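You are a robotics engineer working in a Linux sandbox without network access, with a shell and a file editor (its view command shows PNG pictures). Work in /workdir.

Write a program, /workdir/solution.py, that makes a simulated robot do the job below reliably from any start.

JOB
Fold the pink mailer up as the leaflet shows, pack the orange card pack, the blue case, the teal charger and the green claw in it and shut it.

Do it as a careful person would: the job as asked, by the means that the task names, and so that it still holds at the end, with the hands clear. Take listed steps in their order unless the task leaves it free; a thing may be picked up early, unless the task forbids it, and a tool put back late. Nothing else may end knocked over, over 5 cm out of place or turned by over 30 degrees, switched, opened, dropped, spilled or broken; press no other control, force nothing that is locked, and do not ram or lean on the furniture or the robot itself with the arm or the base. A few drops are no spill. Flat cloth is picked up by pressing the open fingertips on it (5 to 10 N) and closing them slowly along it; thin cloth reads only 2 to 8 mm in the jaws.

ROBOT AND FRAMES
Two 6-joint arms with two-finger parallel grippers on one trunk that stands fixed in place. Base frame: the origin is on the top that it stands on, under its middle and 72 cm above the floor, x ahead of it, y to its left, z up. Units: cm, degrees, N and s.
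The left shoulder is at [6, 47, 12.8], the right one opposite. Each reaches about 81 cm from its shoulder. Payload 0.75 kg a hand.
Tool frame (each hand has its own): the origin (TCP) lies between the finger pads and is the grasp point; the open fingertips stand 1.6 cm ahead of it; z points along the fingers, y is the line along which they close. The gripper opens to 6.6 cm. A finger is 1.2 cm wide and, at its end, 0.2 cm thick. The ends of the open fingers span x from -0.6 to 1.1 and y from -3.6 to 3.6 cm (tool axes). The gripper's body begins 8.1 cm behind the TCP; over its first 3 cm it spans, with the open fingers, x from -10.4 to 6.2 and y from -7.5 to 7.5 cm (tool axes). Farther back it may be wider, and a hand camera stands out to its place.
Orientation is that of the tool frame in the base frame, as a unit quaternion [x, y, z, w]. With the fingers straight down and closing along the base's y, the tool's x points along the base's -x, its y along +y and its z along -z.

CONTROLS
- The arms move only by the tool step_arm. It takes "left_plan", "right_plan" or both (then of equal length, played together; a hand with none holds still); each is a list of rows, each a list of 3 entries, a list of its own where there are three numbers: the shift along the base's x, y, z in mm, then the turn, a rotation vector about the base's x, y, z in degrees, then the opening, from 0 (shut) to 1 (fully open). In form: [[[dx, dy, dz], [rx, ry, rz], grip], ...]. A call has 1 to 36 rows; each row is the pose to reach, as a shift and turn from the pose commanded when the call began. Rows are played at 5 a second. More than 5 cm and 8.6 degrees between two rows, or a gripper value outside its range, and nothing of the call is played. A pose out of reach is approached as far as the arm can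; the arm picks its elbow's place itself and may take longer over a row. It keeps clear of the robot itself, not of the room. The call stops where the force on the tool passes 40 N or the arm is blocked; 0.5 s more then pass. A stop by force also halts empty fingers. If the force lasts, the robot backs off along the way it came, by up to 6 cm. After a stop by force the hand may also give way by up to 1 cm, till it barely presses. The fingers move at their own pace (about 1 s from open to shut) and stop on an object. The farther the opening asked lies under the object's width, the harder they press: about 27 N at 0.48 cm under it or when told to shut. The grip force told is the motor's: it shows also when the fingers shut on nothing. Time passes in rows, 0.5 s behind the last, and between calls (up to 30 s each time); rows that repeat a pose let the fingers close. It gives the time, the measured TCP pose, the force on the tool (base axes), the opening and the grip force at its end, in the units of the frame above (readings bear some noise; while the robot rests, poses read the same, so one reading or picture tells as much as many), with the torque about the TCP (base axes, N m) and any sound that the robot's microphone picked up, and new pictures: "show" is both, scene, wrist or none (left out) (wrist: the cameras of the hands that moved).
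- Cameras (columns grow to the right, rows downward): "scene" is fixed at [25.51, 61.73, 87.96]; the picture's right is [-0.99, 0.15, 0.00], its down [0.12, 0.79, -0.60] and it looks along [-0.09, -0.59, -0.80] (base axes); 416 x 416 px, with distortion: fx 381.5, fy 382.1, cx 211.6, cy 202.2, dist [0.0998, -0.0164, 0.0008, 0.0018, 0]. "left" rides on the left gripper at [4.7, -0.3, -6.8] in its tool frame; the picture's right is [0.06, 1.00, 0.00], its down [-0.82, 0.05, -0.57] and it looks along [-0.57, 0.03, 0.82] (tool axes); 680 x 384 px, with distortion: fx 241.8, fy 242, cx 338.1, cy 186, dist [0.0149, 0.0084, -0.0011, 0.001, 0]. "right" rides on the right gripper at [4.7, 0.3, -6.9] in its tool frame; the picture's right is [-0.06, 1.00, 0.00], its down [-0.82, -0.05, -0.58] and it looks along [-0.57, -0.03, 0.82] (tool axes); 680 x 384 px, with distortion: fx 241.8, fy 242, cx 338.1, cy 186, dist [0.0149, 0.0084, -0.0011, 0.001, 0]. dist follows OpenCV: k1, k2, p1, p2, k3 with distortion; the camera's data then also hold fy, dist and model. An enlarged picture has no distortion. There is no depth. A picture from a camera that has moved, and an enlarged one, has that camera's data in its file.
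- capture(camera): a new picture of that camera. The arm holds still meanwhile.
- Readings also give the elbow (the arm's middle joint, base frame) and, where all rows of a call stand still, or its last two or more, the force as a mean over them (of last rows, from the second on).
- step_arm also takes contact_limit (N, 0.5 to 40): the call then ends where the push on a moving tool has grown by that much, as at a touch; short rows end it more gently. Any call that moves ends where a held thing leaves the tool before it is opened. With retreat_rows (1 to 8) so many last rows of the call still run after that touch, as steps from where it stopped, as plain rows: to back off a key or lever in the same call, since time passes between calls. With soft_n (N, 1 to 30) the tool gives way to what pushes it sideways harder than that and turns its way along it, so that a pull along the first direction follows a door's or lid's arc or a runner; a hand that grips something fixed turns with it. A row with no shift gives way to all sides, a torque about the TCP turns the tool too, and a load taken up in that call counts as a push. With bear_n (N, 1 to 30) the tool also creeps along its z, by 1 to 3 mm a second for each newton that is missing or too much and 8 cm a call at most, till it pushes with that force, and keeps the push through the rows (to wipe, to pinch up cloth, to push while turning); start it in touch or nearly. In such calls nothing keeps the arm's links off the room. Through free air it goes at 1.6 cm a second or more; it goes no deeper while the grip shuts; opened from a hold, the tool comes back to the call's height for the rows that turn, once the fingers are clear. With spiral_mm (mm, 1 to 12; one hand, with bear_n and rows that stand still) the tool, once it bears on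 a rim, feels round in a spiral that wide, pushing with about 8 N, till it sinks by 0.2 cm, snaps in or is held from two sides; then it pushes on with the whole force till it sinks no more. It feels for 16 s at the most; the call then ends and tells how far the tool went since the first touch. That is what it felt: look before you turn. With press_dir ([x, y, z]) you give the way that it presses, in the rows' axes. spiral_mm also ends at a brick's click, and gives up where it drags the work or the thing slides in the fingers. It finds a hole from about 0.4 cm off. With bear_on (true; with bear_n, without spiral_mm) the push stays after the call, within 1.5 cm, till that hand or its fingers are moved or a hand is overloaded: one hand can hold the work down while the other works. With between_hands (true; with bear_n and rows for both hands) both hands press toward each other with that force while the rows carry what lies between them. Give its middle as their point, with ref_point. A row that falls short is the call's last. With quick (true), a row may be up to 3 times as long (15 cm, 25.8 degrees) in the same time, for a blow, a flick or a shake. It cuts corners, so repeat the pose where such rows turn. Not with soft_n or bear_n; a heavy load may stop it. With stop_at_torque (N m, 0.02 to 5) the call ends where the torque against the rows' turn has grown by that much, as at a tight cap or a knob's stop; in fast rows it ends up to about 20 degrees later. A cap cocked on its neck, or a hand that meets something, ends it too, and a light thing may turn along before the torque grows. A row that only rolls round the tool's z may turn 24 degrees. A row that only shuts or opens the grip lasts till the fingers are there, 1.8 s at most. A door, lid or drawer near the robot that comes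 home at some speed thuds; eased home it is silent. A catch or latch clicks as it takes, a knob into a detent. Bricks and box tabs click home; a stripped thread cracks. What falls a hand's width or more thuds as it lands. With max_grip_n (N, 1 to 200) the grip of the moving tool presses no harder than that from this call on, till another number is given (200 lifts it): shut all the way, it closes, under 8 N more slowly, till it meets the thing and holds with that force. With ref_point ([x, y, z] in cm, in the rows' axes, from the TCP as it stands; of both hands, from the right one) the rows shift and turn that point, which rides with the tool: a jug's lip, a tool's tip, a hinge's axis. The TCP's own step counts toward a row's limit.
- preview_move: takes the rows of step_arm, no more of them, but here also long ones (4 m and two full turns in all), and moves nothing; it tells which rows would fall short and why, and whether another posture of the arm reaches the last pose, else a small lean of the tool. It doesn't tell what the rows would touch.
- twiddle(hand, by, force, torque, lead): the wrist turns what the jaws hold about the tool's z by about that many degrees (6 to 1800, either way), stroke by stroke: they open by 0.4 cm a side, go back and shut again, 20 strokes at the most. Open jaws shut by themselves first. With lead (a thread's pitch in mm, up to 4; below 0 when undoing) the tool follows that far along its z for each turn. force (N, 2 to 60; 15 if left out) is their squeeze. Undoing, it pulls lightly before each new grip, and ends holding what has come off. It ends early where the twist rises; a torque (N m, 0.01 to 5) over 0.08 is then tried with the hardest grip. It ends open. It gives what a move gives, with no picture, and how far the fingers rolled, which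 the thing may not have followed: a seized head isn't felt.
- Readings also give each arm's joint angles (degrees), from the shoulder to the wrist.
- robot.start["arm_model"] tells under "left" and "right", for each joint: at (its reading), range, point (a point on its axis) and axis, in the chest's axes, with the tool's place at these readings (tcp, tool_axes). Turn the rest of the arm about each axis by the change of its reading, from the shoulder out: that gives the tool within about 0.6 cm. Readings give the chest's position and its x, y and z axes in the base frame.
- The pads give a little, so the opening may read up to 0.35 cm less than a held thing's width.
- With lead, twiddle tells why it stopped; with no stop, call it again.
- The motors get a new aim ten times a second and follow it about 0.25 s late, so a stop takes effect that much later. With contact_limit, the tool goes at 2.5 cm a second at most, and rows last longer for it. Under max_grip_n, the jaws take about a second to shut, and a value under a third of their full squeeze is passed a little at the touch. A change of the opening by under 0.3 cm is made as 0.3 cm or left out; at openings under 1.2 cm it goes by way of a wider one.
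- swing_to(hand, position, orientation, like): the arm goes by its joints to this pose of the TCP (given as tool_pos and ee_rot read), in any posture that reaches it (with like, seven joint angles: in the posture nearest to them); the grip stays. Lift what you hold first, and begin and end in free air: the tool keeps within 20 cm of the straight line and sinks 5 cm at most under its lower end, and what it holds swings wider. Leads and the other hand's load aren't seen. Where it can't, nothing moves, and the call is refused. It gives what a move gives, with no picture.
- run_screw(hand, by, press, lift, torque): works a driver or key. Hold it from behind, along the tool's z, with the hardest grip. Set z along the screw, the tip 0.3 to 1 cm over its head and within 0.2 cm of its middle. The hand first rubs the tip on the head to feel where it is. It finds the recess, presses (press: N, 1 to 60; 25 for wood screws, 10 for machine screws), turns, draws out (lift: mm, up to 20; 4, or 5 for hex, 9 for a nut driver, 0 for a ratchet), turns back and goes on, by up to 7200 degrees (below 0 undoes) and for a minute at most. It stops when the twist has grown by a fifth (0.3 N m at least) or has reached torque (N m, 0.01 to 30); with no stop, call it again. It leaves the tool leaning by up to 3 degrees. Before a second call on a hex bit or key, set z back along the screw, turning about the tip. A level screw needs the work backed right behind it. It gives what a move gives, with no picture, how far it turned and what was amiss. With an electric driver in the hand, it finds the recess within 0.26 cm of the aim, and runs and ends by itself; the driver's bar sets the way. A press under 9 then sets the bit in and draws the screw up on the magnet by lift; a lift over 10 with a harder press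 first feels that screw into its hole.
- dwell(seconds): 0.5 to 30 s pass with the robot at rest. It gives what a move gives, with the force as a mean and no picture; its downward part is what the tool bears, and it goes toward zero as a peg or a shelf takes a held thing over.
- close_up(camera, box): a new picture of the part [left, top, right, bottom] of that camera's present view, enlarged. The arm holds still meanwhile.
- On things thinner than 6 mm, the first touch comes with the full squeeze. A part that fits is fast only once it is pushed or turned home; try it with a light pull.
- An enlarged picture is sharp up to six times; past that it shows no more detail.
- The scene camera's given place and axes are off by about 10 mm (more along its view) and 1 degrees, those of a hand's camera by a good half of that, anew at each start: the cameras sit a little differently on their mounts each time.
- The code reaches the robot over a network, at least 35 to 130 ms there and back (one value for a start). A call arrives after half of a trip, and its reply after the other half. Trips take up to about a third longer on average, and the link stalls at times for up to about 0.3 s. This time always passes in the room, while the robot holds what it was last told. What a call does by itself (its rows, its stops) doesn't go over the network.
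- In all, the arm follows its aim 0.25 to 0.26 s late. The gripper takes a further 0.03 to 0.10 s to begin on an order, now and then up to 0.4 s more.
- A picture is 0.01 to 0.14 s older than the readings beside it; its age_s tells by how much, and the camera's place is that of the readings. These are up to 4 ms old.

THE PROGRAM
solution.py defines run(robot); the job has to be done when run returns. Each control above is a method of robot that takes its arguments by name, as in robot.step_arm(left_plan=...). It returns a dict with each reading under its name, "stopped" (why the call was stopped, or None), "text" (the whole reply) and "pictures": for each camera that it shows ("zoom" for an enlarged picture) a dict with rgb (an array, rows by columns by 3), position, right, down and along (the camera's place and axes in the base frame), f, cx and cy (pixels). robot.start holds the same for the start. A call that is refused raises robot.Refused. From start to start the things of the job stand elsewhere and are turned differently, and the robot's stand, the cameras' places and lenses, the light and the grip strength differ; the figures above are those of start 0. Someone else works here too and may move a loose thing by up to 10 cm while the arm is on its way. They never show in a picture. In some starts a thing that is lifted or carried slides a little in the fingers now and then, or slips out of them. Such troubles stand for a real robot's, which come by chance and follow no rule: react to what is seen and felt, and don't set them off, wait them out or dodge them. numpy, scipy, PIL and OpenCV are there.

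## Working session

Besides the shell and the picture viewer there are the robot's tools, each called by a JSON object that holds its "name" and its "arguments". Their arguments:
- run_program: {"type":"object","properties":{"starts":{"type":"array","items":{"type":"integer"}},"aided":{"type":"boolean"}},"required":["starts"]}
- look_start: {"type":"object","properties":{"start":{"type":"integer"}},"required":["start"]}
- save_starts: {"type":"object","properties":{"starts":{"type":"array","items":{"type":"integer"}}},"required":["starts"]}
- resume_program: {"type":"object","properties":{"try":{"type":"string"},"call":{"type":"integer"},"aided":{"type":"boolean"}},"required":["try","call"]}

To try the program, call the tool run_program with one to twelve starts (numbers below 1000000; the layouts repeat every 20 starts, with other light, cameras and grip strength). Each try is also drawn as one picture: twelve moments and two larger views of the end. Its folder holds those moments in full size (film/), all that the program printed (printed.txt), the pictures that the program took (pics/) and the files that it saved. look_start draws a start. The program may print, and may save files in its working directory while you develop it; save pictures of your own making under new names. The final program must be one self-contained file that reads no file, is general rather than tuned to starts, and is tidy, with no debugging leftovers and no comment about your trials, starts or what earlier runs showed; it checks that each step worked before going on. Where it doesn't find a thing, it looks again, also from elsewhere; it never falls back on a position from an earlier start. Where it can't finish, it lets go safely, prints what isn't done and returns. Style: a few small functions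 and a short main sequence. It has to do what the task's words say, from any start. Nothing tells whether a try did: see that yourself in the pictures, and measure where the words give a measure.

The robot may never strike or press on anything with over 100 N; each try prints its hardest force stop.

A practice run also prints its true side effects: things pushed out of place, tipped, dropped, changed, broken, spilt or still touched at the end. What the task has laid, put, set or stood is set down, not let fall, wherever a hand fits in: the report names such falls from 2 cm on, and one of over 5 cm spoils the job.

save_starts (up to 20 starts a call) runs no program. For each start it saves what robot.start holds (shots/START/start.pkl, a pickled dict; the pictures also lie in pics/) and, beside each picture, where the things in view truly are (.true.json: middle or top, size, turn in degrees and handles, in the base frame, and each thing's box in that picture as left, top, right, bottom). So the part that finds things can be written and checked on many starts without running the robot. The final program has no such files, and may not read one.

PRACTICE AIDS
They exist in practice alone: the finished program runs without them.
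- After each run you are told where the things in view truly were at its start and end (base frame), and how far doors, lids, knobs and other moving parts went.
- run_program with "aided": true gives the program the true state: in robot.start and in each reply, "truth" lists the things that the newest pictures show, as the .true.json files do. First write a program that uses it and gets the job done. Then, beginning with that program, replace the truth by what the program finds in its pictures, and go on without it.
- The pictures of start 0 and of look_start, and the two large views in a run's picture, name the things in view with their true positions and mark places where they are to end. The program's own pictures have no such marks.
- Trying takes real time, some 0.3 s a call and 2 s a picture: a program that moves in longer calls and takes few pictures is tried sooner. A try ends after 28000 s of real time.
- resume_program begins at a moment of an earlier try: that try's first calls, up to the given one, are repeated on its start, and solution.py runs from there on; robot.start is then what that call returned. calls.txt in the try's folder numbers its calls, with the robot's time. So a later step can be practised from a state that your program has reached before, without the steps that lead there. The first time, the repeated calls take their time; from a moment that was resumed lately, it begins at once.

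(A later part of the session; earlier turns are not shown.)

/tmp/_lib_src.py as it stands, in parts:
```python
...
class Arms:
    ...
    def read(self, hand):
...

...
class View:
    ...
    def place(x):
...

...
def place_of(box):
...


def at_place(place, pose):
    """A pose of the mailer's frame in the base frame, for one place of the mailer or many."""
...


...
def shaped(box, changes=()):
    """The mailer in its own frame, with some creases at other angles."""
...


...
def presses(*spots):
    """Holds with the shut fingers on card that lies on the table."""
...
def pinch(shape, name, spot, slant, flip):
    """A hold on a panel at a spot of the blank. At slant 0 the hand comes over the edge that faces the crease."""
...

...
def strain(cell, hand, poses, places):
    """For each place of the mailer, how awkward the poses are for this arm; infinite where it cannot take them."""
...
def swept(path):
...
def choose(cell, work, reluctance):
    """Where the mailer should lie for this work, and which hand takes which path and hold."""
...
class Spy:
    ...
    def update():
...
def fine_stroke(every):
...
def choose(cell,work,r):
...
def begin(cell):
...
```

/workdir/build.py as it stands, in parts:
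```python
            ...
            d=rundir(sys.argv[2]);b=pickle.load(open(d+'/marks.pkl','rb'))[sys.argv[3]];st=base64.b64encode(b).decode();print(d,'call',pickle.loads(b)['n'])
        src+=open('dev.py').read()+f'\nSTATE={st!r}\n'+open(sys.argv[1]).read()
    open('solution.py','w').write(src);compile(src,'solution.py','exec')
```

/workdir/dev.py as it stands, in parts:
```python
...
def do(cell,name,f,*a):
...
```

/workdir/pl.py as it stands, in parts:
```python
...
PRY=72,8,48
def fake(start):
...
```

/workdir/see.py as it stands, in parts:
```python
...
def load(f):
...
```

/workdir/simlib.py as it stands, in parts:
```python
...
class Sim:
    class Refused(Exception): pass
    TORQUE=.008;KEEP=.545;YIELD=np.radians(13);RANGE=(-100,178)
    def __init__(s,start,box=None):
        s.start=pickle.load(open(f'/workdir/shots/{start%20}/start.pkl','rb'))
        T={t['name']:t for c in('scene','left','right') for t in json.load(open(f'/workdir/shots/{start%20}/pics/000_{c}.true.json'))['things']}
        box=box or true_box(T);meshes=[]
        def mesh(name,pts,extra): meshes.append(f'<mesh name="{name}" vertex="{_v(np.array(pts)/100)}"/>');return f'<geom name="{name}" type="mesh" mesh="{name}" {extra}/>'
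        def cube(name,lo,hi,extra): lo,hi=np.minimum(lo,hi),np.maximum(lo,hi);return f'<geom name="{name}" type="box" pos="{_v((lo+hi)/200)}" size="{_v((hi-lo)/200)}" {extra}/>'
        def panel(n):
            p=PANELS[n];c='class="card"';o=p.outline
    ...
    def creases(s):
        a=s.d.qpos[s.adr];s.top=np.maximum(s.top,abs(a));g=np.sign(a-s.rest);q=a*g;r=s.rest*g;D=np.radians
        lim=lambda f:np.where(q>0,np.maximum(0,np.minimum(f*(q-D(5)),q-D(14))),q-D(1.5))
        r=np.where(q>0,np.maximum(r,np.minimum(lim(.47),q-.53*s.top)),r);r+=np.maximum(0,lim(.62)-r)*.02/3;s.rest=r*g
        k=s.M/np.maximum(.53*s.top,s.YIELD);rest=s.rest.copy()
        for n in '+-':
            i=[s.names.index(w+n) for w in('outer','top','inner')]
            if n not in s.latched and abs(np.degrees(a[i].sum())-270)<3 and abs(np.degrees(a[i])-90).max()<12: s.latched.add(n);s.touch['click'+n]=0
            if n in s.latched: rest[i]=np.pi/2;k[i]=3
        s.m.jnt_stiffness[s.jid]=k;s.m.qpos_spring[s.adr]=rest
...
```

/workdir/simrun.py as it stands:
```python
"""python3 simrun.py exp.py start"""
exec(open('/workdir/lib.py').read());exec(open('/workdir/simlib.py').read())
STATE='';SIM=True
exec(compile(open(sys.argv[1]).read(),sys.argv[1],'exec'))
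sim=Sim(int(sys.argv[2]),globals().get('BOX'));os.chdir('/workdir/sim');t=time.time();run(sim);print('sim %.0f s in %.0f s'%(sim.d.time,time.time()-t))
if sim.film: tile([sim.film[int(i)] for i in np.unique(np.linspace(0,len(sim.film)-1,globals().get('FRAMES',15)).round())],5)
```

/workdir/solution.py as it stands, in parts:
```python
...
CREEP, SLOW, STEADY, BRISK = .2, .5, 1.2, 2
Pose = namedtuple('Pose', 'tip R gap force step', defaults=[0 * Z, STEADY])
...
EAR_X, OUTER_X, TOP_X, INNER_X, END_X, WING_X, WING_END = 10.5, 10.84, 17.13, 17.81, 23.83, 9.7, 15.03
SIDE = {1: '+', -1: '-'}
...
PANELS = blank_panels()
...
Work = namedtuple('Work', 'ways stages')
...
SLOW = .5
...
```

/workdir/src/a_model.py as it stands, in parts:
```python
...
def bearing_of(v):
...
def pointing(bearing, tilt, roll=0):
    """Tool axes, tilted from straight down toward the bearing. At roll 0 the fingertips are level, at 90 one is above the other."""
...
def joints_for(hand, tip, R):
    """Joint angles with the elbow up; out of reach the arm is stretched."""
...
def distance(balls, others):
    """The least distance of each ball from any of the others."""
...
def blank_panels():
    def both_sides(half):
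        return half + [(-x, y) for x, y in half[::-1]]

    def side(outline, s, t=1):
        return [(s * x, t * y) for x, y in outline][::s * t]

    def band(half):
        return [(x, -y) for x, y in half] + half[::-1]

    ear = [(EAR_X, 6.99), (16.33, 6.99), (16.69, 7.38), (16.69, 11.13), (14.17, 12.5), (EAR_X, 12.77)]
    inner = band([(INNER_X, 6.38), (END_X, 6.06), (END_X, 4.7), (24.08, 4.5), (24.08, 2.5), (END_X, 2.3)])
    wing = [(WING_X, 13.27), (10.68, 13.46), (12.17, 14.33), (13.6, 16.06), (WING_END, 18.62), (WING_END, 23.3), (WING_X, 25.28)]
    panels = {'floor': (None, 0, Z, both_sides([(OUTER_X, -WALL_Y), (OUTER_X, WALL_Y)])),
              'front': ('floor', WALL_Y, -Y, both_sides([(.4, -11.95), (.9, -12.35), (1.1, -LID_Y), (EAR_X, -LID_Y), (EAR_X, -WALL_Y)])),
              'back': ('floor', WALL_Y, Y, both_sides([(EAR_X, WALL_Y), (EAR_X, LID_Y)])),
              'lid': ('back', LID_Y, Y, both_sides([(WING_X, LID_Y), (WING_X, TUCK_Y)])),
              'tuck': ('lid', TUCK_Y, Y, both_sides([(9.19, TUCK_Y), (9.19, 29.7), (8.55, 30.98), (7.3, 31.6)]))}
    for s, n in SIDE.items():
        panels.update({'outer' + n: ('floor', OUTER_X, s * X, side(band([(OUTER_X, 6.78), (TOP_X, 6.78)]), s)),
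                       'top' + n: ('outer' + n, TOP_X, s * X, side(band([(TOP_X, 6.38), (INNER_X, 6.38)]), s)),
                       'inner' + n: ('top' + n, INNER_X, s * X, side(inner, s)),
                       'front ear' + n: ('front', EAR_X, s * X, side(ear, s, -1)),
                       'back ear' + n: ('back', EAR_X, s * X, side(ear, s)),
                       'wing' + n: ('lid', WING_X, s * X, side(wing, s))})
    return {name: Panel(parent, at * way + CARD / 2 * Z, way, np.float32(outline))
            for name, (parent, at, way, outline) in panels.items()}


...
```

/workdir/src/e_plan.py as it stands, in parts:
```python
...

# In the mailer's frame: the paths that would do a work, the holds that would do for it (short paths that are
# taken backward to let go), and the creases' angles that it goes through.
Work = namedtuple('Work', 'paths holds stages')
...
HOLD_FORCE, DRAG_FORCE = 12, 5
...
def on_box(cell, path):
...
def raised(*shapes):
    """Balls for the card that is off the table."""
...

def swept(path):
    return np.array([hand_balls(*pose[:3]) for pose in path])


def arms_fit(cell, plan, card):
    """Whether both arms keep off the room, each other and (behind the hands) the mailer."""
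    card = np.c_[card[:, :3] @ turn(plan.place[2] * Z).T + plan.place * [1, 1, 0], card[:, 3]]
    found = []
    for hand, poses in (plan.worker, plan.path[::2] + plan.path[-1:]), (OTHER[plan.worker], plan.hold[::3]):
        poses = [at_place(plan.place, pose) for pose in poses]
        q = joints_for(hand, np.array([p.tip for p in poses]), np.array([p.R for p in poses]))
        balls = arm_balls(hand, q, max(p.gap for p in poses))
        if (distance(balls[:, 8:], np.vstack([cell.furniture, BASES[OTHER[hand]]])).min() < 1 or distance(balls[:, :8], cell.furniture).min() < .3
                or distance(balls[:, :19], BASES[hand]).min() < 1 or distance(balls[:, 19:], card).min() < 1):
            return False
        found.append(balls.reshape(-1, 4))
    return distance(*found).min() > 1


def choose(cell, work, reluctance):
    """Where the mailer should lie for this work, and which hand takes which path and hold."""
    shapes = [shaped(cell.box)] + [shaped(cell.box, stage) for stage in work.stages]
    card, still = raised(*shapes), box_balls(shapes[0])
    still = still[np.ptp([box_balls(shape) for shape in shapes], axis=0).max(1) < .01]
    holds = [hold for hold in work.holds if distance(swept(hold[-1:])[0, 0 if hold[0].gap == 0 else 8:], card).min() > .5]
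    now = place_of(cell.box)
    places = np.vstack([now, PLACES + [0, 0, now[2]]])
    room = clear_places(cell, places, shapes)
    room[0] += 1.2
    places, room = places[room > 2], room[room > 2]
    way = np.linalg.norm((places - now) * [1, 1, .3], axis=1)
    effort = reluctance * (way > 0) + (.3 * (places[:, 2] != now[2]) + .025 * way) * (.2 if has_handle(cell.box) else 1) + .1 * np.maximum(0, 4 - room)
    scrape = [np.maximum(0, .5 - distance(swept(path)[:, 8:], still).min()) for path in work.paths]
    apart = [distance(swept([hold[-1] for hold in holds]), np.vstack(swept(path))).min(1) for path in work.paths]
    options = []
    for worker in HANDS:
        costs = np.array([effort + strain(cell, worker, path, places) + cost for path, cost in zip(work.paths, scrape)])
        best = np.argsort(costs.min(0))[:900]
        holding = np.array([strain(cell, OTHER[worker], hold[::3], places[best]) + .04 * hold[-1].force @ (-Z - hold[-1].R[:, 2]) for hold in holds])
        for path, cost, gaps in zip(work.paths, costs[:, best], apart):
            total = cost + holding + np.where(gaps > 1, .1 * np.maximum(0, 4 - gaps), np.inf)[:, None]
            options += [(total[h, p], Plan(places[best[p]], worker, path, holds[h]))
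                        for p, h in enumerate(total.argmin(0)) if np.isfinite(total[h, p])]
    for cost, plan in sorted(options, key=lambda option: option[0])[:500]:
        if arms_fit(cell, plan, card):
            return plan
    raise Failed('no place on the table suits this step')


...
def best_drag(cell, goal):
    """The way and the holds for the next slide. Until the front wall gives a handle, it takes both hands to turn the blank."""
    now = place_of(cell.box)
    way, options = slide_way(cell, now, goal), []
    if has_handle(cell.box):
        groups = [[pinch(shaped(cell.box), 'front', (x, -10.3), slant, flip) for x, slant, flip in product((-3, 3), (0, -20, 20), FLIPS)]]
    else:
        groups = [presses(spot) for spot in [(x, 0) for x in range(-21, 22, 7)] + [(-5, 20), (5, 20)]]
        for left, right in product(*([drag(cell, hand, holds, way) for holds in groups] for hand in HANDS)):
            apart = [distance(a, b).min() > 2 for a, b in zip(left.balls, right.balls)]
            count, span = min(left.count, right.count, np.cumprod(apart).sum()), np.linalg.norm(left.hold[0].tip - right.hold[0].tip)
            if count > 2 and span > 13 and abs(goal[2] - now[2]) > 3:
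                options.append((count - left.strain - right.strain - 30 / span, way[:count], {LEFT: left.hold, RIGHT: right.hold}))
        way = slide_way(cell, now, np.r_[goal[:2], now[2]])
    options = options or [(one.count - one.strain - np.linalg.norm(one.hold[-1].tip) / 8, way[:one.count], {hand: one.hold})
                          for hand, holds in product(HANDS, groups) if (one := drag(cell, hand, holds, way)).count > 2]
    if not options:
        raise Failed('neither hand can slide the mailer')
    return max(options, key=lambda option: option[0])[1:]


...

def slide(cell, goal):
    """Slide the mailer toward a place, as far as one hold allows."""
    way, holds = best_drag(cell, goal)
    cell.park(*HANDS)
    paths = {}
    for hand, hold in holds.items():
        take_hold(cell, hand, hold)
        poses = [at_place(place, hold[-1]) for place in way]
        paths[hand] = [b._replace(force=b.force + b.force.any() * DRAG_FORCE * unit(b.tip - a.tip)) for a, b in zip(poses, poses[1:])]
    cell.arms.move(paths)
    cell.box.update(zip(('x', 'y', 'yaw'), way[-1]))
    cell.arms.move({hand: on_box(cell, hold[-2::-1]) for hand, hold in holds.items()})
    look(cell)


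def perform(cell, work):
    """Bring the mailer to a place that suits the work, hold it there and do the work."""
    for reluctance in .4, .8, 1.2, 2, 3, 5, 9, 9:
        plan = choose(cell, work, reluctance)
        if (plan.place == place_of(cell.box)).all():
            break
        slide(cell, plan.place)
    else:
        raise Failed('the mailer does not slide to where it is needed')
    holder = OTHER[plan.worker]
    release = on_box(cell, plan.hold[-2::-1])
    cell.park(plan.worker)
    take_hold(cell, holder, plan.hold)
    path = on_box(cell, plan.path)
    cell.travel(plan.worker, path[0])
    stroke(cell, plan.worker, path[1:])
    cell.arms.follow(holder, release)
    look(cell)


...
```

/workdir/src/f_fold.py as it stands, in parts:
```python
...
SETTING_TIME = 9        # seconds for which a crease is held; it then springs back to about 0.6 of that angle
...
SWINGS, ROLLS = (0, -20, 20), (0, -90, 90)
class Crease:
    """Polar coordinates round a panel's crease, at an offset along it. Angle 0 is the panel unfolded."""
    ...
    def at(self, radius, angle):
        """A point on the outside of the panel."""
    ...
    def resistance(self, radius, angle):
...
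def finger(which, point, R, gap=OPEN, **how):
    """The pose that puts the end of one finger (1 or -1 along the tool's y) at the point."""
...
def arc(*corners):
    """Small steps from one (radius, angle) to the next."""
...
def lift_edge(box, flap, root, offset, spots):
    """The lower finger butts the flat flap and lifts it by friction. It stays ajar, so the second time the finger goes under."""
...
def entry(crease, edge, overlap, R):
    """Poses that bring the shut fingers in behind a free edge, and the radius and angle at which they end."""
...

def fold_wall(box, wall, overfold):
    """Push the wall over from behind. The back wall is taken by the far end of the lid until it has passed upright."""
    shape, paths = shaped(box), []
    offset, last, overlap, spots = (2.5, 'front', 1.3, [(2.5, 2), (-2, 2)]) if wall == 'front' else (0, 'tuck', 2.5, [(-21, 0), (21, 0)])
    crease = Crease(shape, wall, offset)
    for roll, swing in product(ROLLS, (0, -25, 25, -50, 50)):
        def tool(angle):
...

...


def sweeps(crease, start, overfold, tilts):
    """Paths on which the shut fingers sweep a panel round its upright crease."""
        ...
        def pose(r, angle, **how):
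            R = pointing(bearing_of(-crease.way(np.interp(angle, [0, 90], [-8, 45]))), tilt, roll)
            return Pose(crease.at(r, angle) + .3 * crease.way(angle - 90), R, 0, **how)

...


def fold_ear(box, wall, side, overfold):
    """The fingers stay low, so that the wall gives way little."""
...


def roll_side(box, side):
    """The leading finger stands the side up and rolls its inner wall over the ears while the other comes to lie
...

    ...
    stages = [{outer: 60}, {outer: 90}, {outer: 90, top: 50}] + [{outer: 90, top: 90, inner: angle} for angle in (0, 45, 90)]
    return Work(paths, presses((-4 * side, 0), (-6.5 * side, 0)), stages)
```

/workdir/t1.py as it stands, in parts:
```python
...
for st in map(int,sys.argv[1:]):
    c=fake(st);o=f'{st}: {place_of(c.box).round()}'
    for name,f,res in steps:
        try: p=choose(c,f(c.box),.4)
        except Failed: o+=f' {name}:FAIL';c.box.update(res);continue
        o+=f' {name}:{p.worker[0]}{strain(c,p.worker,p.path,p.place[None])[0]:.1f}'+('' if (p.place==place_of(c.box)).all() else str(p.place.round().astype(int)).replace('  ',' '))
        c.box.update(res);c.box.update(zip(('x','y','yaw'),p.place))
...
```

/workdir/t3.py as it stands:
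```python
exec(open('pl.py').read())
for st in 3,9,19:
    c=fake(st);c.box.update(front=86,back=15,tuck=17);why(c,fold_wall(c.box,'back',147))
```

```bash
cd /workdir && python3 sh.py s lrt 65 123 | cut -c1-230 | sed 's/F 0 0 0 //g'; python3 t3.py
```

```text
77 back r  |l -21.0 0.1 0.3 e -0.1 -0.1 -0.1 g-0.1|r -0.5 24.6 14.9 e -0.0 0.3 0.4 g-0.1 fr85 ba21 li15 tu42 M21.6 -1.6 235 sound inner-/LfA:17 inner-/LfB:10 RfA/tuck:10
78 back r  |l -21.0 0.1 0.3 e -0.1 -0.0 -0.1 g-0.1|r -0.2 6.8 22.8 e -0.1 0.0 0.4 g-0.1 fr85 ba64 li28 tu33 M21.4 -1.5 234 sound RfA/tuck:2 inner-/LfA:16 inner-/LfB:9 RfB/tuck:1
79 back r  |l -21.2 -0.1 0.3 e 0.2 0.2 -0.1 g-0.1|r -0.3 -3.7 4.1 e -0.1 -1.0 -0.1 g-0.1 fr86 ba33 li138 tu48 M27.6 -5.0 253 sound RfB/tuck:19 inner-/LfA:15 inner-/LfB:9 RfA/tuck:4
80 back r  |l -21.2 -0.1 0.3 e 0.2 0.1 -0.1 g-0.1|r -0.3 -4.7 2.5 e 0.3 -0.7 -0.5 g-0.1 fr85 ba45 li137 tu38 M27.8 -5.1 254 sound RfB/tuck:4 inner-/LfA:14 inner-/LfB:8
81 back r  |l -21.2 -0.1 0.3 e 0.2 0.1 -0.1 g-0.1|r -0.3 -4.7 2.5 e 0.3 -0.6 -0.5 g-0.1 fr85 ba45 li137 tu39 M27.9 -5.1 254 sound RfB/tuck:2 inner-/LfA:14 inner-/LfB:8
82 back r  |l -21.2 -0.1 0.3 e 0.2 0.1 -0.1 g-0.1|r -0.3 -4.7 2.5 e 0.3 -0.6 -0.5 g-0.1 fr85 ba45 li137 tu39 M27.9 -5.1 254 sound RfB/tuck:2 inner-/LfA:14 inner-/LfB:8
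83 back r  |l -21.2 -0.1 0.3 e 0.2 0.1 -0.1 g-0.1|r -0.3 -4.7 2.5 e 0.3 -0.6 -0.5 g-0.1 fr85 ba45 li137 tu38 M27.9 -5.1 254 sound RfB/tuck:2 inner-/LfA:14 inner-/LfB:8
84 back r  |l -21.2 -0.1 0.3 e 0.2 0.1 -0.1 g-0.1|r -0.3 -4.7 2.5 e 0.3 -0.6 -0.5 g-0.1 fr85 ba45 li137 tu38 M27.9 -5.1 254 sound RfB/tuck:2 inner-/LfA:14 inner-/LfB:8
85 back r  |l -21.2 -0.1 0.3 e 0.2 0.1 -0.1 g-0.1|r -0.3 -4.7 2.5 e 0.3 -0.6 -0.5 g-0.1 fr85 ba45 li137 tu38 M27.9 -5.1 254 sound RfB/tuck:2 inner-/LfA:14 inner-/LfB:8
86 back r  |l -21.2 -0.1 0.3 e 0.2 0.1 -0.1 g-0.1|r -0.3 -4.7 2.5 e 0.3 -0.6 -0.5 g-0.1 fr85 ba45 li137 tu38 M27.9 -5.1 254 sound RfB/tuck:2 inner-/LfA:14 inner-/LfB:8
87 back r  |l -21.2 -0.1 0.3 e 0.2 0.1 -0.1 g-0.1|r -0.3 -4.7 2.5 e 0.3 -0.6 -0.5 g-0.1 fr85 ba46 li137 tu38 M27.9 -5.1 254 sound RfB/tuck:2 inner-/LfA:14 inner-/LfB:8
88 back r  |l -21.2 -0.1 0.3 e 0.2 0.1 -0.1 g-0.1|r -0.3 -4.7 2.5 e 0.3 -0.6 -0.5 g-0.1 fr85 ba46 li137 tu38 M27.9 -5.1 254 sound RfB/tuck:2 inner-/LfA:14 inner-/LfB:8
89 back r  |l -21.3 -0.2 0.3 e 0.2 0.2 -0.1 g-0.1|r 1.8 1.6 8.6 e -0.7 -0.7 1.1 g-0.1 fr85 ba3 li139 tu44 M30.1 -5.7 260 sound RfB/tuck:6 inner-/LfA:14 inner-/LfB:8 Rrail/wing+:4
105 front- l  |l -15.3 -6.1 1.6 e -0.1 -0.1 -0.2 g-0.1|r 3.0 0.0 0.3 e 0.0 0.0 -0.0 g-0.1 fr99 li81 tu36 fe-12 M28.1 -6.0 246 sound floor/RfA:8 floor/RfB:17 front ear-/LfA:2
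106 front- l  |l -13.0 -3.4 1.6 e -0.0 0.1 -0.2 g-0.1|r 2.9 0.0 0.3 e 0.2 0.3 -0.0 g-0.1 fr92 li81 tu36 fe-64 M28.4 -6.5 244 sound floor/RfA:14 floor/RfB:23 front ear-/LfA:19
107 front- l  |l -8.6 -3.3 1.4 e -0.1 -0.2 -0.4 g-0.1|r 2.9 -0.0 0.3 e 0.2 0.3 -0.0 g-0.1 fr91 li81 tu36 fe-129 M28.4 -6.5 244 sound floor/RfA:8 floor/RfB:16 front ear-/LfA:3
108 front- l  |l -7.6 -3.7 2.0 e -0.1 0.0 0.3 g-0.1|r 2.9 -0.0 0.3 e 0.2 0.3 -0.0 g-0.1 fr79 li81 tu36 fe-139 M28.4 -6.5 244 sound floor/RfA:7 floor/RfB:15 front ear-/LfA:1 front ear-/LfB:1
109 front- l  |l -6.9 -4.4 2.0 e -0.1 -0.0 0.3 g-0.1|r 2.9 -0.0 0.3 e 0.1 0.3 -0.0 g-0.1 fr77 li81 tu36 fe-151 M28.4 -6.5 244 sound floor/RfA:7 floor/RfB:15 front ear-/LfB:1
110 front- l  |l -6.8 -4.5 2.0 e -0.0 -0.0 0.3 g-0.1|r 2.9 -0.0 0.3 e 0.1 0.3 -0.0 g-0.1 fr77 li81 tu36 fe-152 M28.4 -6.5 244 sound floor/RfA:7 floor/RfB:15 front ear-/LfB:1
111 front- l  |l -6.8 -4.5 2.1 e 0.0 -0.0 0.3 g-0.1|r 2.9 -0.0 0.3 e 0.1 0.3 -0.0 g-0.1 fr76 li81 tu36 fe-152 M28.4 -6.5 244 sound floor/RfA:7 floor/RfB:15 front ear-/LfB:1
112 front- l  |l -6.8 -4.5 2.1 e 0.0 -0.1 0.3 g-0.1|r 2.9 -0.0 0.3 e 0.1 0.3 -0.0 g-0.1 fr76 li81 tu36 fe-152 M28.4 -6.5 244 sound floor/RfA:7 floor/RfB:15 front ear-/LfB:1
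113 front- l  |l -6.8 -4.5 2.1 e 0.0 -0.1 0.3 g-0.1|r 2.9 -0.0 0.3 e 0.1 0.3 -0.0 g-0.1 fr76 li81 tu36 fe-152 M28.4 -6.5 244 sound floor/RfA:7 floor/RfB:15 front ear-/LfB:1
114 front- l  |l -6.8 -4.5 2.1 e 0.0 -0.1 0.3 g-0.1|r 2.8 -0.0 0.3 e 0.1 0.3 -0.0 g-0.1 fr76 li81 tu36 fe-152 M28.4 -6.5 244 sound floor/RfA:7 floor/RfB:15 front ear-/LfB:1
115 front- l  |l -6.8 -4.5 2.1 e 0.0 -0.1 0.3 g-0.1|r 2.8 -0.0 0.3 e 0.1 0.3 -0.0 g-0.1 fr75 li81 tu36 fe-152 M28.4 -6.5 244 sound floor/RfA:7 floor/RfB:15 front ear-/LfB:1
116 front- l  |l -6.8 -4.5 2.1 e 0.0 -0.1 0.3 g-0.1|r 2.8 -0.0 0.3 e 0.1 0.3 -0.0 g-0.1 fr75 li81 tu36 fe-152 M28.4 -6.5 244 sound floor/RfA:7 floor/RfB:15 front ear-/LfB:1
117 front- l  |l -6.8 -4.5 2.1 e 0.0 -0.1 0.3 g-0.1|r 2.8 -0.0 0.3 e 0.1 0.3 -0.0 g-0.1 fr75 li81 tu36 fe-152 M28.4 -6.5 244 sound floor/RfA:7 floor/RfB:15 front ear-/LfB:1
118 front- l  |l -11.9 -2.9 2.1 e 0.0 0.1 0.3 g-0.1|r 2.8 -0.0 0.3 e 0.1 0.3 -0.0 g-0.1 fr77 li81 tu36 fe-89 M28.4 -6.5 244 sound floor/RfA:7 floor/RfB:15 front ear-/LfB:1 front ear-/LfA:1
119 front- l  |l -16.5 -2.6 2.0 e 0.0 0.1 0.3 g-0.1|r 2.8 -0.0 0.3 e 0.1 0.3 -0.0 g-0.1 fr77 li81 tu36 fe-89 M28.4 -6.5 244 sound floor/RfA:7 floor/RfB:15
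holds 61 of 216
         -180 -160 -140 -120 -100  -80  -60  -40  -20    0   20   40   60   80  100  120  140  160
places      9   11   48   66   61   65   62   55   37   17    0    0    0    2    1    1    0    3
left        0    0    0    0    0    0   29   20    9    5    0    0    0    0    0    0    0    0
 hold       9   11   48   54   61   65   59   55   37   17    0    0    0    2    1    1    0    3
 both       0    0    0    0    0    0   26   20    9    5    0    0    0    0    0    0    0    0
right       9   11   48   66   35    0    0    0    0    0    0    0    0    2    1    1    0    0
 hold       9   10   12   46   61   65   62   55   37   11    0    0    0    2    1    1    0    3
 both       9   10   12   46   35    0    0    0    0    0    0    0    0    2    1    1    0    0
holds 61 of 216
         -180 -160 -140 -120 -100  -80  -60  -40  -20    0   20   40   60   80  100  120  140  160
places      0    0    2    9    7    0    1   11    5    0    0    1    0    0    1    0    0    0
left        0    0    0    0    0    0    0    0    0    0    0    0    0    0    0    0    0    0
 hold       0    0    2    9    7    0    1   11    5    0    0    1    0    0    1    0    0    0
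 both       0    0    0    0    0    0    0    0    0    0    0    0    0    0    0    0    0    0
right       0    0    2    9    6    0    0    0    0    0    0    1    0    0    1    0    0    0
 hold       0    0    2    9    7    0    1   11    5    0    0    1    0    0    1    0    0    0
 both       0    0    2    9    6    0    0    0    0    0    0    1    0    0    1    0    0    0
holds 61 of 216
         -180 -160 -140 -120 -100  -80  -60  -40  -20    0   20   40   60   80  100  120  140  160
places      0    0   11    0    0    0    4    3    3    0    0    0    0    0    0    0    0    0
left        0    0    0    0    0    0    0    0    3    0    0    0    0    0    0    0    0    0
 hold       0    0   11    0    0    0    1    0    0    0    0    0    0    0    0    0    0    0
 both       0    0    0    0    0    0    0    0    0    0    0    0    0    0    0    0    0    0
right       0    0   11    0    0    0    0    0    0    0    0    0    0    0    0    0    0    0
 hold       0    0   11    0    0    0    4    3    2    0    0    0    0    0    0    0    0    0
 both       0    0   11    0    0    0    0    0    0    0    0    0    0    0    0    0    0    0
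```

```bash
cd /workdir
python3 - <<'E'
p='src/f_fold.py';s=open(p).read()
a=s.index('def fold_wall');b=s.index('def sweeps')
s=s[:a]+'''def lift_ear(box, wall, side):
    ear, end = f'{wall} ear{SIDE[side]}', PANELS[wall].outward[1]
    return lift_edge(box, ear, ear, 9.2 * end, [(x * side, y * end) for x, y in ((-7, 9.2), (3, 9.2), (-7, 4), (3, 4))])


def fold_wall(box, wall, side, overfold):
    """An ear, held by its root, is the crank that turns the wall."""
    ear, end, paths = f'{wall} ear{SIDE[side]}', PANELS[wall].outward[1], []
    crease = Crease(shaped(box), ear, 10.2 * end)

    def angles(angle):
        return {wall: angle, ear: np.interp(angle, [0, 45, 90, 147], [50, 42, 10, -30])}

    for slant in 24, 36:
        def grip(angle, depth=1.6):
            return pinch(shaped(box, angles(angle)), ear, (side * (EAR_X + depth), 9.5 * end), slant * side * end, side * end)[-1]

        first, low = grip(box[wall]), box[ear] - 20 if box[wall] > 45 else 7
        path = [finger(-side * end, crease.at(radius, angle), first.R, 5) for radius, angle in ((9, low + 12), (7.5, low), (5, low))]
        path += [grip(box[wall], 4)._replace(gap=2), first._replace(gap=2), first, first, first]
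        path += [grip(angle) for angle in np.linspace(box[wall], overfold, 12)[1:]]
        path += [path[-1]._replace(pause=SETTING_TIME), grip(120), grip(95), grip(95)._replace(gap=4), grip(95, 9)._replace(gap=4)]
        paths.append(path)
    spots = [(-21 * side, 0), (-14 * side, 0), (-6 * side, -2.5 * end)]
    return Work(paths, presses(*spots), [angles(angle) for angle in np.linspace(box[wall], overfold, 12)])


'''+s[b:]
s=s.replace("np.interp(angle, [0, 90], [-8, 45])","np.clip(angle - 40, -25, 40)")
open(p,'w').write(s)
E
cat > e4.py <<'E'
look=aided_look;stroke=fine_stroke(4);PRY=72,5,48
def main(cell):
    begin(cell)
    for w in 'front','back':
        do(cell,'lift '+w,lift_ear,w,-1)
        do(cell,w,fold_wall,w,-1,147)
    for s in(-1,1):
        n=SIDE[s]
        for w in('front','back'): do(cell,w+n,fold_ear,w,s,147)
    for s in(-1,1):
        n=SIDE[s]
        do(cell,'lift'+n,lift_edge,'inner'+n,'outer'+n,0,[(0,0),(-4*s,0)]);do(cell,'roll'+n,roll_side,s)
E
cat > t3.py <<'E'
exec(open('pl.py').read())
for st in map(int,sys.argv[1:]):
  c=fake(st);o=f'{st}: {place_of(c.box).round()}'
  for s in -1,1:
    c=fake(st);n=SIDE[s];o+='\n   '+n
    for name,f,res in [('lf',lambda b:lift_ear(b,'front',s),{'front ear'+n:22}),('F',lambda b:fold_wall(b,'front',s,147),{'front':88,'front ear'+n:0}),('lb',lambda b:lift_ear(b,'back',s),{'back ear'+n:22}),('B',lambda b:fold_wall(b,'back',s,147),{})]:
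        try: p=choose(c,f(c.box),.4)
        except Failed: o+=f' {name}:FAIL';c.box.update(res);continue
        o+=f' {name}:{p.worker[0]}{strain(c,p.worker,p.path,p.place[None])[0]:.1f}'+('' if (p.place==place_of(c.box)).all() else str(p.place.round().astype(int)).replace('  ',' '))
        c.box.update(res);c.box.update(zip(('x','y','yaw'),p.place))
  print(o)
E
(python3 t3.py 1 3 5 9 18 19 > /tmp/a.txt &  python3 simrun.py e4.py 10 | grep -v plan; wait); cat /tmp/a.txt
```

```text
23 lift front > front ear-:26 x:22 y:-8 yaw:106
perform:893 < do:1136 < main:6 < run:1105 Failed('the mailer does not slide to where it is needed')
sim 241 s in 69 s
1: [ 22. -15.  46.]
   - lf:r0.0[ 20 -12 106] F:FAIL lb:r0.0[ 26 -10 126] B:FAIL
   + lf:l0.0[ 22 -16 86] F:l1.4[ 24 -20 116] lb:l0.0[ 24 -18 86] B:FAIL
3: [ 18.  -8. 113.]
   - lf:r0.0[ 16 -16 113] F:l0.6[ 28 -26 263] lb:l0.0[ 18 -16 263] B:l0.3[ 22 -30 293]
   + lf:l0.5 F:l0.3[ 22 -30 113] lb:l0.0[ 26 -20 83] B:FAIL
5: [ 18. -19.  64.]
   - lf:r0.0[ 16 -16 114] F:FAIL lb:r0.0[ 20 -10 144] B:FAIL
   + lf:l0.0[ 20 -20 94] F:l1.3[ 22 -24 114] lb:l0.0[ 20 -22 84] B:FAIL
9: [ 14. -24.  58.]
   - lf:r0.0[ 14 -18 118] F:FAIL lb:r0.0[ 22 -10 138] B:FAIL
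   + lf:l0.0[ 20 -20 98] F:l2.0[ 18 -22 108] lb:l0.0[ 20 -24 78] B:FAIL
18: [ 24. -20.  20.]
   - lf:r0.0[ 22 -14 100] F:l0.6[ 30 -24 260] lb:l0.0[ 18 -16 260] B:FAIL
   + lf:r0.1[ 18 -18 20] F:l0.3[ 26 -24 120] lb:l0.0[ 28 -22 90] B:FAIL
19: [ 13. -28.  59.]
   - lf:r0.0[ 12 -20 129] F:FAIL lb:r0.0[ 20 -10 139] B:FAIL
   + lf:l0.1[ 14 -24 109] F:FAIL lb:r0.0[ 22 -12 159] B:FAIL
```

```bash
cd /workdir && cat > t2.py <<'E'
exec(open('pl.py').read())
c=fake(10)
print([(j['range']) for j in pickle.load(open('shots/10/start.pkl','rb'))['arm_model']['left']['joints']] if 'joints' in pickle.load(open('shots/10/start.pkl','rb'))['arm_model']['left'] else pickle.load(open('shots/10/start.pkl','rb'))['arm_model']['left'])
for h,s,pl,w in (LEFT,1,(24,-21,95),'back'),(RIGHT,-1,(24,-2,90),'front'):
    c.box.update({w+' ear'+SIDE[s]:22});p=fold_wall(c.box,w,s,147).paths[1]
    print(h,w)
    for q in p[::2]: t=at_place(np.array(pl,float),q);print(np.degrees(joints_for(h,t.tip,t.R)).round(),q.tip,q.R[:,2],q.R[:,0],(swept([q])[0,:,2]-swept([q])[0,:,3]).min().round(1))
E
python3 t2.py
```

```text
{'at': [8.68, -22.18, 0.0, 105.08, -0.07, 97.47, 8.57], 'range': [[-175.0, 175.0], [-104.0, 70.0], [0.0, 0.0], [2.0, 178.0], [-175.0, 175.0], [-105.0, 126.0], [-175.0, 175.0]], 'point': [[6.0, 47.0, -4.8], [6.0, 47.0, 0.0], [6.0, 47.0, 0.0], [0.25, 47.88, 30.03], [19.87, 44.88, 32.5], [29.68, 43.38, 33.74], [29.62, 43.41, 23.26]], 'axis': [[0.0, 0.0, -1.0], [0.1509, 0.9885, 0.0], [0.0, 0.0, 0.0], [0.1509, 0.9885, 0.0], [-0.981, 0.1498, -0.1235], [0.1508, 0.9886, 0.0013], [0.0063, -0.0023, 1.0]], 'slides': [False, False, False, False, False, False, False], 'tcp': [29.57, 43.43, 13.76], 'tool_axes': [[-1.0, 0.001, 0.0055], [0.001, 1.0, 0.0023], [-0.0055, 0.0023, -1.0]]}
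left back
[-100.   28.  101.   69.   49.   13.] [17.14 10.2   4.55] [-0.52 -0.59 -0.62] [ 0.38 -0.81  0.45] 2.7
[-99.  35.  92.  69.  48.  15.] [13.57 10.2   2.22] [-0.52 -0.59 -0.62] [ 0.38 -0.81  0.45] 0.4
[-98.  39.  87.  68.  48.  18.] [11.53  9.5   1.38] [-0.52 -0.59 -0.62] [ 0.38 -0.81  0.45] 0.5
[-98.  39.  87.  68.  48.  18.] [11.53  9.5   1.38] [-0.52 -0.59 -0.62] [ 0.38 -0.81  0.45] 1.2
[-93.  34.  90.  57.  37.  21.] [11.58  9.15  1.96] [-0.55 -0.43 -0.72] [ 0.4  -0.89  0.24] 1.8
[-83.  29.  94.  12.  21.  52.] [11.67  8.13  2.81] [-0.59 -0.1  -0.8 ] [ 0.43 -0.88 -0.22] 2.7
[-76.  27. 101. -66.  14. 106.] [11.93  7.12  3.04] [-0.72  0.1  -0.68] [ 0.53 -0.56 -0.64] 2.9
[ -73.   28.  106. -108.   19.  118.] [12.09  6.28  2.97] [-0.8   0.14 -0.58] [ 0.58 -0.03 -0.81] 2.8
[ -71.   29.  104. -102.   21.   81.] [12.07  5.5   2.76] [-0.79  0.16 -0.59] [ 0.58  0.51 -0.64] 2.5
[-67.  32.  96. -71.  30.  22.] [11.89  4.71  2.37] [-0.7   0.27 -0.66] [ 0.51  0.84 -0.19] 2.2
[ -71.   29.  104. -102.   21.   81.] [12.07  5.51  2.76] [-0.79  0.16 -0.59] [ 0.58  0.5  -0.64] 2.5
[ -73.   28.  106. -109.   19.  117.] [12.09  6.23  2.96] [-0.8   0.14 -0.58] [ 0.58  0.   -0.81] 2.6
right front
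[22. 30. 96. 45. 85. -9.] [-17.14 -10.2    4.55] [ 0.52  0.59 -0.62] [-0.38  0.81  0.45] 2.7
[26. 35. 93. 47. 82. -7.] [-13.57 -10.2    2.22] [ 0.52  0.59 -0.62] [-0.38  0.81  0.45] 0.4
[29. 37. 92. 49. 80. -6.] [-11.53  -9.5    1.38] [ 0.52  0.59 -0.62] [-0.38  0.81  0.45] 0.5
[29. 37. 92. 49. 80. -6.] [-11.53  -9.5    1.38] [ 0.52  0.59 -0.62] [-0.38  0.81  0.45] 1.2
[ 31.  28. 101.  48.  68. -14.] [-11.58  -9.15   1.96] [ 0.55  0.43 -0.72] [-0.4   0.89  0.24] 1.8
[ 36.  14. 119.  53.  42. -33.] [-11.67  -8.13   2.81] [ 0.59  0.1  -0.8 ] [-0.43  0.88 -0.22] 2.7
[ 37.   9. 133.  88.  31. -93.] [-11.93  -7.12   3.04] [ 0.72 -0.1  -0.68] [-0.53  0.56 -0.64] 2.9
[  37.   10.  139.  110.   37. -148.] [-12.09  -6.28   2.97] [ 0.8  -0.14 -0.58] [-0.58  0.03 -0.81] 2.8
[ 39.   9. 141. 115.  35. 177.] [-12.07  -5.5    2.76] [ 0.79 -0.16 -0.59] [-0.58 -0.51 -0.64] 2.5
[ 48.   5. 143. 132.  22. 136.] [-11.89  -4.71   2.37] [ 0.7  -0.27 -0.66] [-0.51 -0.84 -0.19] 2.2
[ 39.   9. 141. 115.  35. 177.] [-12.07  -5.51   2.76] [ 0.79 -0.16 -0.59] [-0.58 -0.5  -0.64] 2.5
[  37.   10.  139.  111.   37. -150.] [-12.09  -6.23   2.96] [ 0.8  -0.14 -0.58] [-0.58 -0.   -0.81] 2.6
```

```bash
cd /workdir && cp src/f_fold.py /tmp/f_fold_crank.py
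python3 - <<'E'
p='src/f_fold.py';s=open(p).read()
a=s.index('def lift_ear');b=s.index('def sweeps')
s=s[:a]+'''def fold_flap(box, flap, offset, spots, overfold):
    """Push a lifted flap over from behind."""
    crease, paths = Crease(shaped(box), flap, offset), []
    for roll, swing in product(ROLLS, (0, -25, 25, -50, 50)):
        def tool(angle):
            return pointing(bearing_of(-crease.out) + swing, np.interp(angle, [100, 130], [38, 25]) + abs(swing) / 5, roll)

        path, start = entry(crease, crease.edge, crease.length - 5, tool(0))
        path += [Pose(crease.at(r, a), tool(a), 0, crease.resistance(r, a)) for r, a in arc(start, (5, 128))]
        path += [Pose(crease.at(5, overfold), tool(overfold), 0, 6 * crease.resistance(5, overfold), CREEP, SETTING_TIME)]
        paths.append(path + [Pose(crease.at(r, a), tool(a), 0) for r, a in ((5, 120), (5.5, 85), (9, 55))])
    return Work(paths, presses(*spots), [{flap: angle} for angle in (45, 90, 120, overfold)])


def pulling_up(box, side, angle, leans):
    """Paths on which a hand takes a back ear and turns the back wall up by it."""
    paths = []
    for lean, flip in product(leans, FLIPS):
        def grip(wall):
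            shape = shaped(box, {'back': wall, 'back ear' + SIDE[side]: 90})
            return pinch(shape, 'back ear' + SIDE[side], (14 * side, 9.8), side * (angle - lean), flip)

        paths.append(grip(box['back']) + [grip(wall)[-1]._replace(step=SLOW) for wall in np.linspace(box['back'], angle, 6)[1:]])
    return paths


def raise_back(box):
    paths = []
    for path in pulling_up(box, 1, 80, (25, 40, 55)) + pulling_up(box, -1, 80, (25, 40, 55)):
        half = path[-3]
        paths.append(path + [path[-1]._replace(pause=SETTING_TIME), half, half._replace(gap=4), Pose(half.tip - 6 * half.R[:, 2], half.R, 4)])
    return Work(paths, presses((-6, -1), (6, -1), (-14, 0), (14, 0)), [{'back': angle} for angle in range(10, 81, 14)])


def bearing_down(path):
    return path + [path[-1]._replace(force=-HOLD_FORCE * Z)]


def holding_back(box, side):
    return [bearing_down(path) for path in pulling_up(box, side, 91, (15, 28, 40))]


def lean_lid(box, side):
    """Bend the lid back, out of the way of the side walls and the hands."""
    paths = []
    for x, swing, roll in product((0, 6 * side), (0, -30, 30, -55, 55), ROLLS):
        crease, R = Crease(shaped(box, {'back': 91}), 'lid', x), pointing(90 + swing, 35 + abs(swing) / 4, roll)
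        path = [Pose(crease.at(11, angle), R, 0) for angle in (25, 0, -20, -45)]
        paths.append(path + [path[-1]._replace(pause=4)] + path[-2::-1])
    return Work(paths, holding_back(box, -side), [{'back': 70}] + [{'back': 91, 'lid': angle} for angle in (0, -20, -45)])


'''+s[b:]
a=s.index('def fold_ear');b=s.index('def roll_side')
s=s[:a]+'''def holding_front(box, offsets, angle):
    """Holds on the front wall that bring it to this angle."""
    return [pinch(shaped(box), 'front', (x, -10.3), slant, flip) + pinch(shaped(box, {'front': angle}), 'front', (x, -10.3), slant, flip)[-1:]
            for x, slant, flip in product(offsets, (0, -20, 20, -40, 40), FLIPS)]


def fold_front_ear(box, side, overfold):
    name = 'front ear' + SIDE[side]
    crease = Crease(shaped(box, {'front': 89}), name, -9.6)
    return Work(sweeps(crease, box[name], overfold, (25, 42)), [bearing_down(hold) for hold in holding_front(box, [-7.5 * side], 89)],
                [{name: angle} for angle in (45, 90, 120, overfold)])


'''+s[b:]
s=s.replace('''    return Work(paths, presses((-4 * side, 0), (-6.5 * side, 0)), stages)''','''    if box['inner' + SIDE[-side]] > 80:
        return Work(paths, presses((-3 * side, 0), (-5.5 * side, 0)), stages)
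    return Work(paths, holding_back(box, -side), [{**stage, 'back': 91} for stage in stages])''')
open(p,'w').write(s)
p='src/e_plan.py';s=open(p).read()
s=s.replace("groups = [[pinch(shaped(cell.box), 'front', (x, -10.3), slant, flip) for x, slant, flip in product((-3, 3), (0, -20, 20), FLIPS)]]","groups = [holding_front(cell.box, (-3, 3), cell.box['front'])]")
s=s.replace("hold[::3]","ends(hold)").replace("plan.ends(hold)","ends(plan.hold)")
s=s.replace('''def swept(''','''def ends(path):
    return [path[0], path[-1]]


def swept(''')
s=s.replace('''    holds = [hold for hold in work.holds if distance(swept(hold[-1:])[0, 0 if hold[0].gap == 0 else 8:], card).min() > .5]
''','''    holds = [hold for hold in work.holds
             if (distance(swept(hold[-1:])[:, 8:], raised(shapes[-1])) if hold[0].gap else distance(swept(hold[-1:]), card)).min() > .5]
''')
s=s.replace('''    release = on_box(cell, plan.hold[-2::-1])
''','''    release = on_box(cell, letting_go(plan.hold))
''').replace("on_box(cell, hold[-2::-1])","on_box(cell, letting_go(hold))")
s=s.replace('''def slide(cell''','''def letting_go(hold):
    first, last = ends(hold)
    away = -6 * last.R[:, 2] if first.gap else first.tip - last.tip
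    return [Pose(last.tip, last.R, last.gap), Pose(last.tip, last.R, first.gap), Pose(last.tip + away, last.R, first.gap)]


def slide(cell''')
s=s.replace(''' (short paths that are
# taken backward to let go), and''',''' (short paths
# as well), and''')
open(p,'w').write(s)
p='simlib.py';s=open(p).read()
s=s.replace("g=np.sign(a-s.rest);","g=np.sign(a-s.rest);dead=np.radians(s.DEAD);").replace("q-D(1.5))","q-dead)").replace("TORQUE=.008;","DEAD=6;TORQUE=.008;")
open(p,'w').write(s)
E
cat > steps.py <<'E'
PRY=72,7,48
STEPS=[('lf',lambda b:lift_edge(b,'front','front',2.5,[(2.5,-1),(2.5,2)]),dict(front=25)),('F',lambda b:fold_flap(b,'front',2.5,[(2.5,2),(-3,2),(7,2)],150),dict(front=88))]
for s,n in (1,'+'),(-1,'-'):
    STEPS+=[('lb'+n,lambda b,n=n,s=s:lift_edge(b,'back ear'+n,'back ear'+n,9.2,[(-3*s,9.2),(2*s,9.2)]),{'back ear'+n:25}),
            ('be'+n,lambda b,n=n,s=s:fold_flap(b,'back ear'+n,9.2,[(-3*s,9.2),(-5*s,1),(-5*s,17)],150),{'back ear'+n:88})]
STEPS+=[('B',raise_back,dict(back=45))]
for s,n in (1,'+'),(-1,'-'): STEPS+=[('fe'+n,lambda b,s=s:fold_front_ear(b,s,147),{'front ear'+n:88})]
STEPS+=[('lean',lambda b:lean_lid(b,1),dict(back=50,lid=-20))]
for s,n in (1,'+'),(-1,'-'):
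    STEPS+=[('l'+n,lambda b,n=n,s=s:lift_edge(b,'inner'+n,'outer'+n,0,[(0,0),(-4*s,0)]),{'outer'+n:22,'top'+n:17}),('R'+n,lambda b,s=s:roll_side(b,s),{'outer'+n:90,'top'+n:90,'inner'+n:90,'back':86})]
E
cat > t1.py <<'E'
exec(open('pl.py').read());exec(open('steps.py').read())
for st in map(int,sys.argv[1:]):
    c=fake(st);o=f'{st}: {place_of(c.box).round()}'
    for name,f,res in STEPS:
        try: p=choose(c,f(c.box),.4)
        except Failed: o+=f' {name}:FAIL';c.box.update(res);continue
        o+=f' {name}:{p.worker[0]}{strain(c,p.worker,p.path,p.place[None])[0]:.1f}'+('' if (p.place==place_of(c.box)).all() else '[%d %d %d]'%tuple(p.place))
        c.box.update(res);c.box.update(zip(('x','y','yaw'),p.place))
    print(o)
E
cat > e4.py <<'E'
look=aided_look;stroke=fine_stroke(4)
def main(cell):
    begin(cell)
    for name,f,res in STEPS: do(cell,name,f)
E
sed -i "s#src+=open('dev.py').read()+#src+=open('dev.py').read()+open('steps.py').read()+#" build.py; sed -i "s#^STATE='';SIM=True#STATE='';SIM=True;exec(open('/workdir/steps.py').read())#" simrun.py
(python3 t1.py 1 3 5 9 18 19 > /tmp/a.txt &  python3 simrun.py e4.py 10 | grep -v plan; wait); cat /tmp/a.txt
```

```text
23 lf > front:26 x:24 y:-2 yaw:107
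44 F > front:87 front ear+:-17 front ear-:-17 x:24 y:-2 yaw:107
65 lb+ > front:87 front ear+:-17 back ear+:26 front ear-:-17 x:30 y:-4 yaw:87
86 be+ > front:87 front ear+:-17 back ear+:91 front ear-:-17 x:30 y:-4 yaw:86
107 lb- > front:87 front ear+:-17 back ear+:91 front ear-:-17 back ear-:26 x:28 y:-4 yaw:116
128 be- > front:87 front ear+:-17 back ear+:91 front ear-:-17 back ear-:90 x:28 y:-4 yaw:116
_raise_linalgerror_svd_nonconvergence:172 < svd:1862 < scipy.spatial.transform._rotation.Rotation.from_matrix:1159 < turn_of:35 < play:324 LinAlgError('SVD did not converge')
sim 308 s in 44 s
1: [ 22. -15.  46.] lf:r0.0 F:r0.0 lb+:l0.0 be+:l0.0[24 -24 46] lb-:r0.0[20 -18 26] be-:r0.1 B:r0.0[12 -10 -104] fe+:l0.0[26 -16 -244] fe-:r0.0 lean:l0.0 l+:l0.0[26 -18 -264] R+:l0.2[20 -10 -274] l-:r0.0[24 -6 -254] R-:r0.0
3: [ 18.  -8. 113.] lf:l0.0[18 -12 133] F:l0.0[18 -14 133] lb+:l0.0[24 -16 83] be+:l0.0 lb-:r0.0[20 -18 23] be-:r0.0 B:l0.0[20 -8 -67] fe+:l0.0[22 -14 83] fe-:r0.0[18 -14 143] lean:l0.0[20 -8 143] l+:l0.0[26 -12 93] R+:l0.3 l-:r0.0[22 -10 113] R-:r0.0
5: [ 18. -19.  64.] lf:r0.0[18 -24 64] F:r0.0 lb+:l0.0 be+:l0.1 lb-:r0.0[18 -24 14] be-:r0.1[20 -24 14] B:r0.5[10 -14 -106] fe+:l0.0[24 -16 -246] fe-:r0.3 lean:l0.0 l+:l0.0[20 -24 -286] R+:l0.6[30 -12 -236] l-:r0.0[22 -4 -236] R-:r0.0
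9: [ 14. -24.  58.] lf:r0.0[18 -22 58] F:r0.0 lb+:l0.0 be+:l0.0 lb-:r0.0[18 -22 18] be-:r0.1[20 -22 18] B:r0.3[10 -12 -112] fe+:l0.0[26 -16 -242] fe-:r0.0 lean:l0.0 l+:l0.0[18 -24 -292] R+:l0.8[26 -14 -242] l-:r0.0[20 -4 -242] R-:r0.0
18: [ 24. -20.  20.] lf:r0.0 F:r0.0 lb+:l0.0[24 -20 50] be+:l0.0[22 -22 50] lb-:r0.0[20 -18 20] be-:r0.4 B:r0.0[12 -10 -110] fe+:l0.0[26 -16 -240] fe-:r0.0 lean:l0.0 l+:l0.0[30 -16 -240] R+:l0.4[34 -10 -230] l-:r0.0[24 -4 -230] R-:r0.0
19: [ 13. -28.  59.] lf:r0.0[16 -24 99] F:r0.0[16 -22 99] lb+:l0.1[16 -26 79] be+:l0.6 lb-:r0.0[18 -10 149] be-:r0.0 B:r0.0[30 -16 229] fe+:r0.2[40 -4 229] fe-:r0.0[18 -10 139] lean:l0.3 l+:l0.1[14 -24 89] R+:FAIL l-:r0.0[16 -8 159] R-:r0.0[16 -12 159]/tmp/_lib_src.py:365: RuntimeWarning: invalid value encountered in scalar divide
  push = np.clip(push + .8 * (pose.tip - self.pose(hand).tip) @ way / give, 0, np.linalg.norm(pose.force))
numpy/linalg/_linalg.py:2431: RuntimeWarning: invalid value encountered in det
  r = _umath_linalg.det(a, signature=signature)
```

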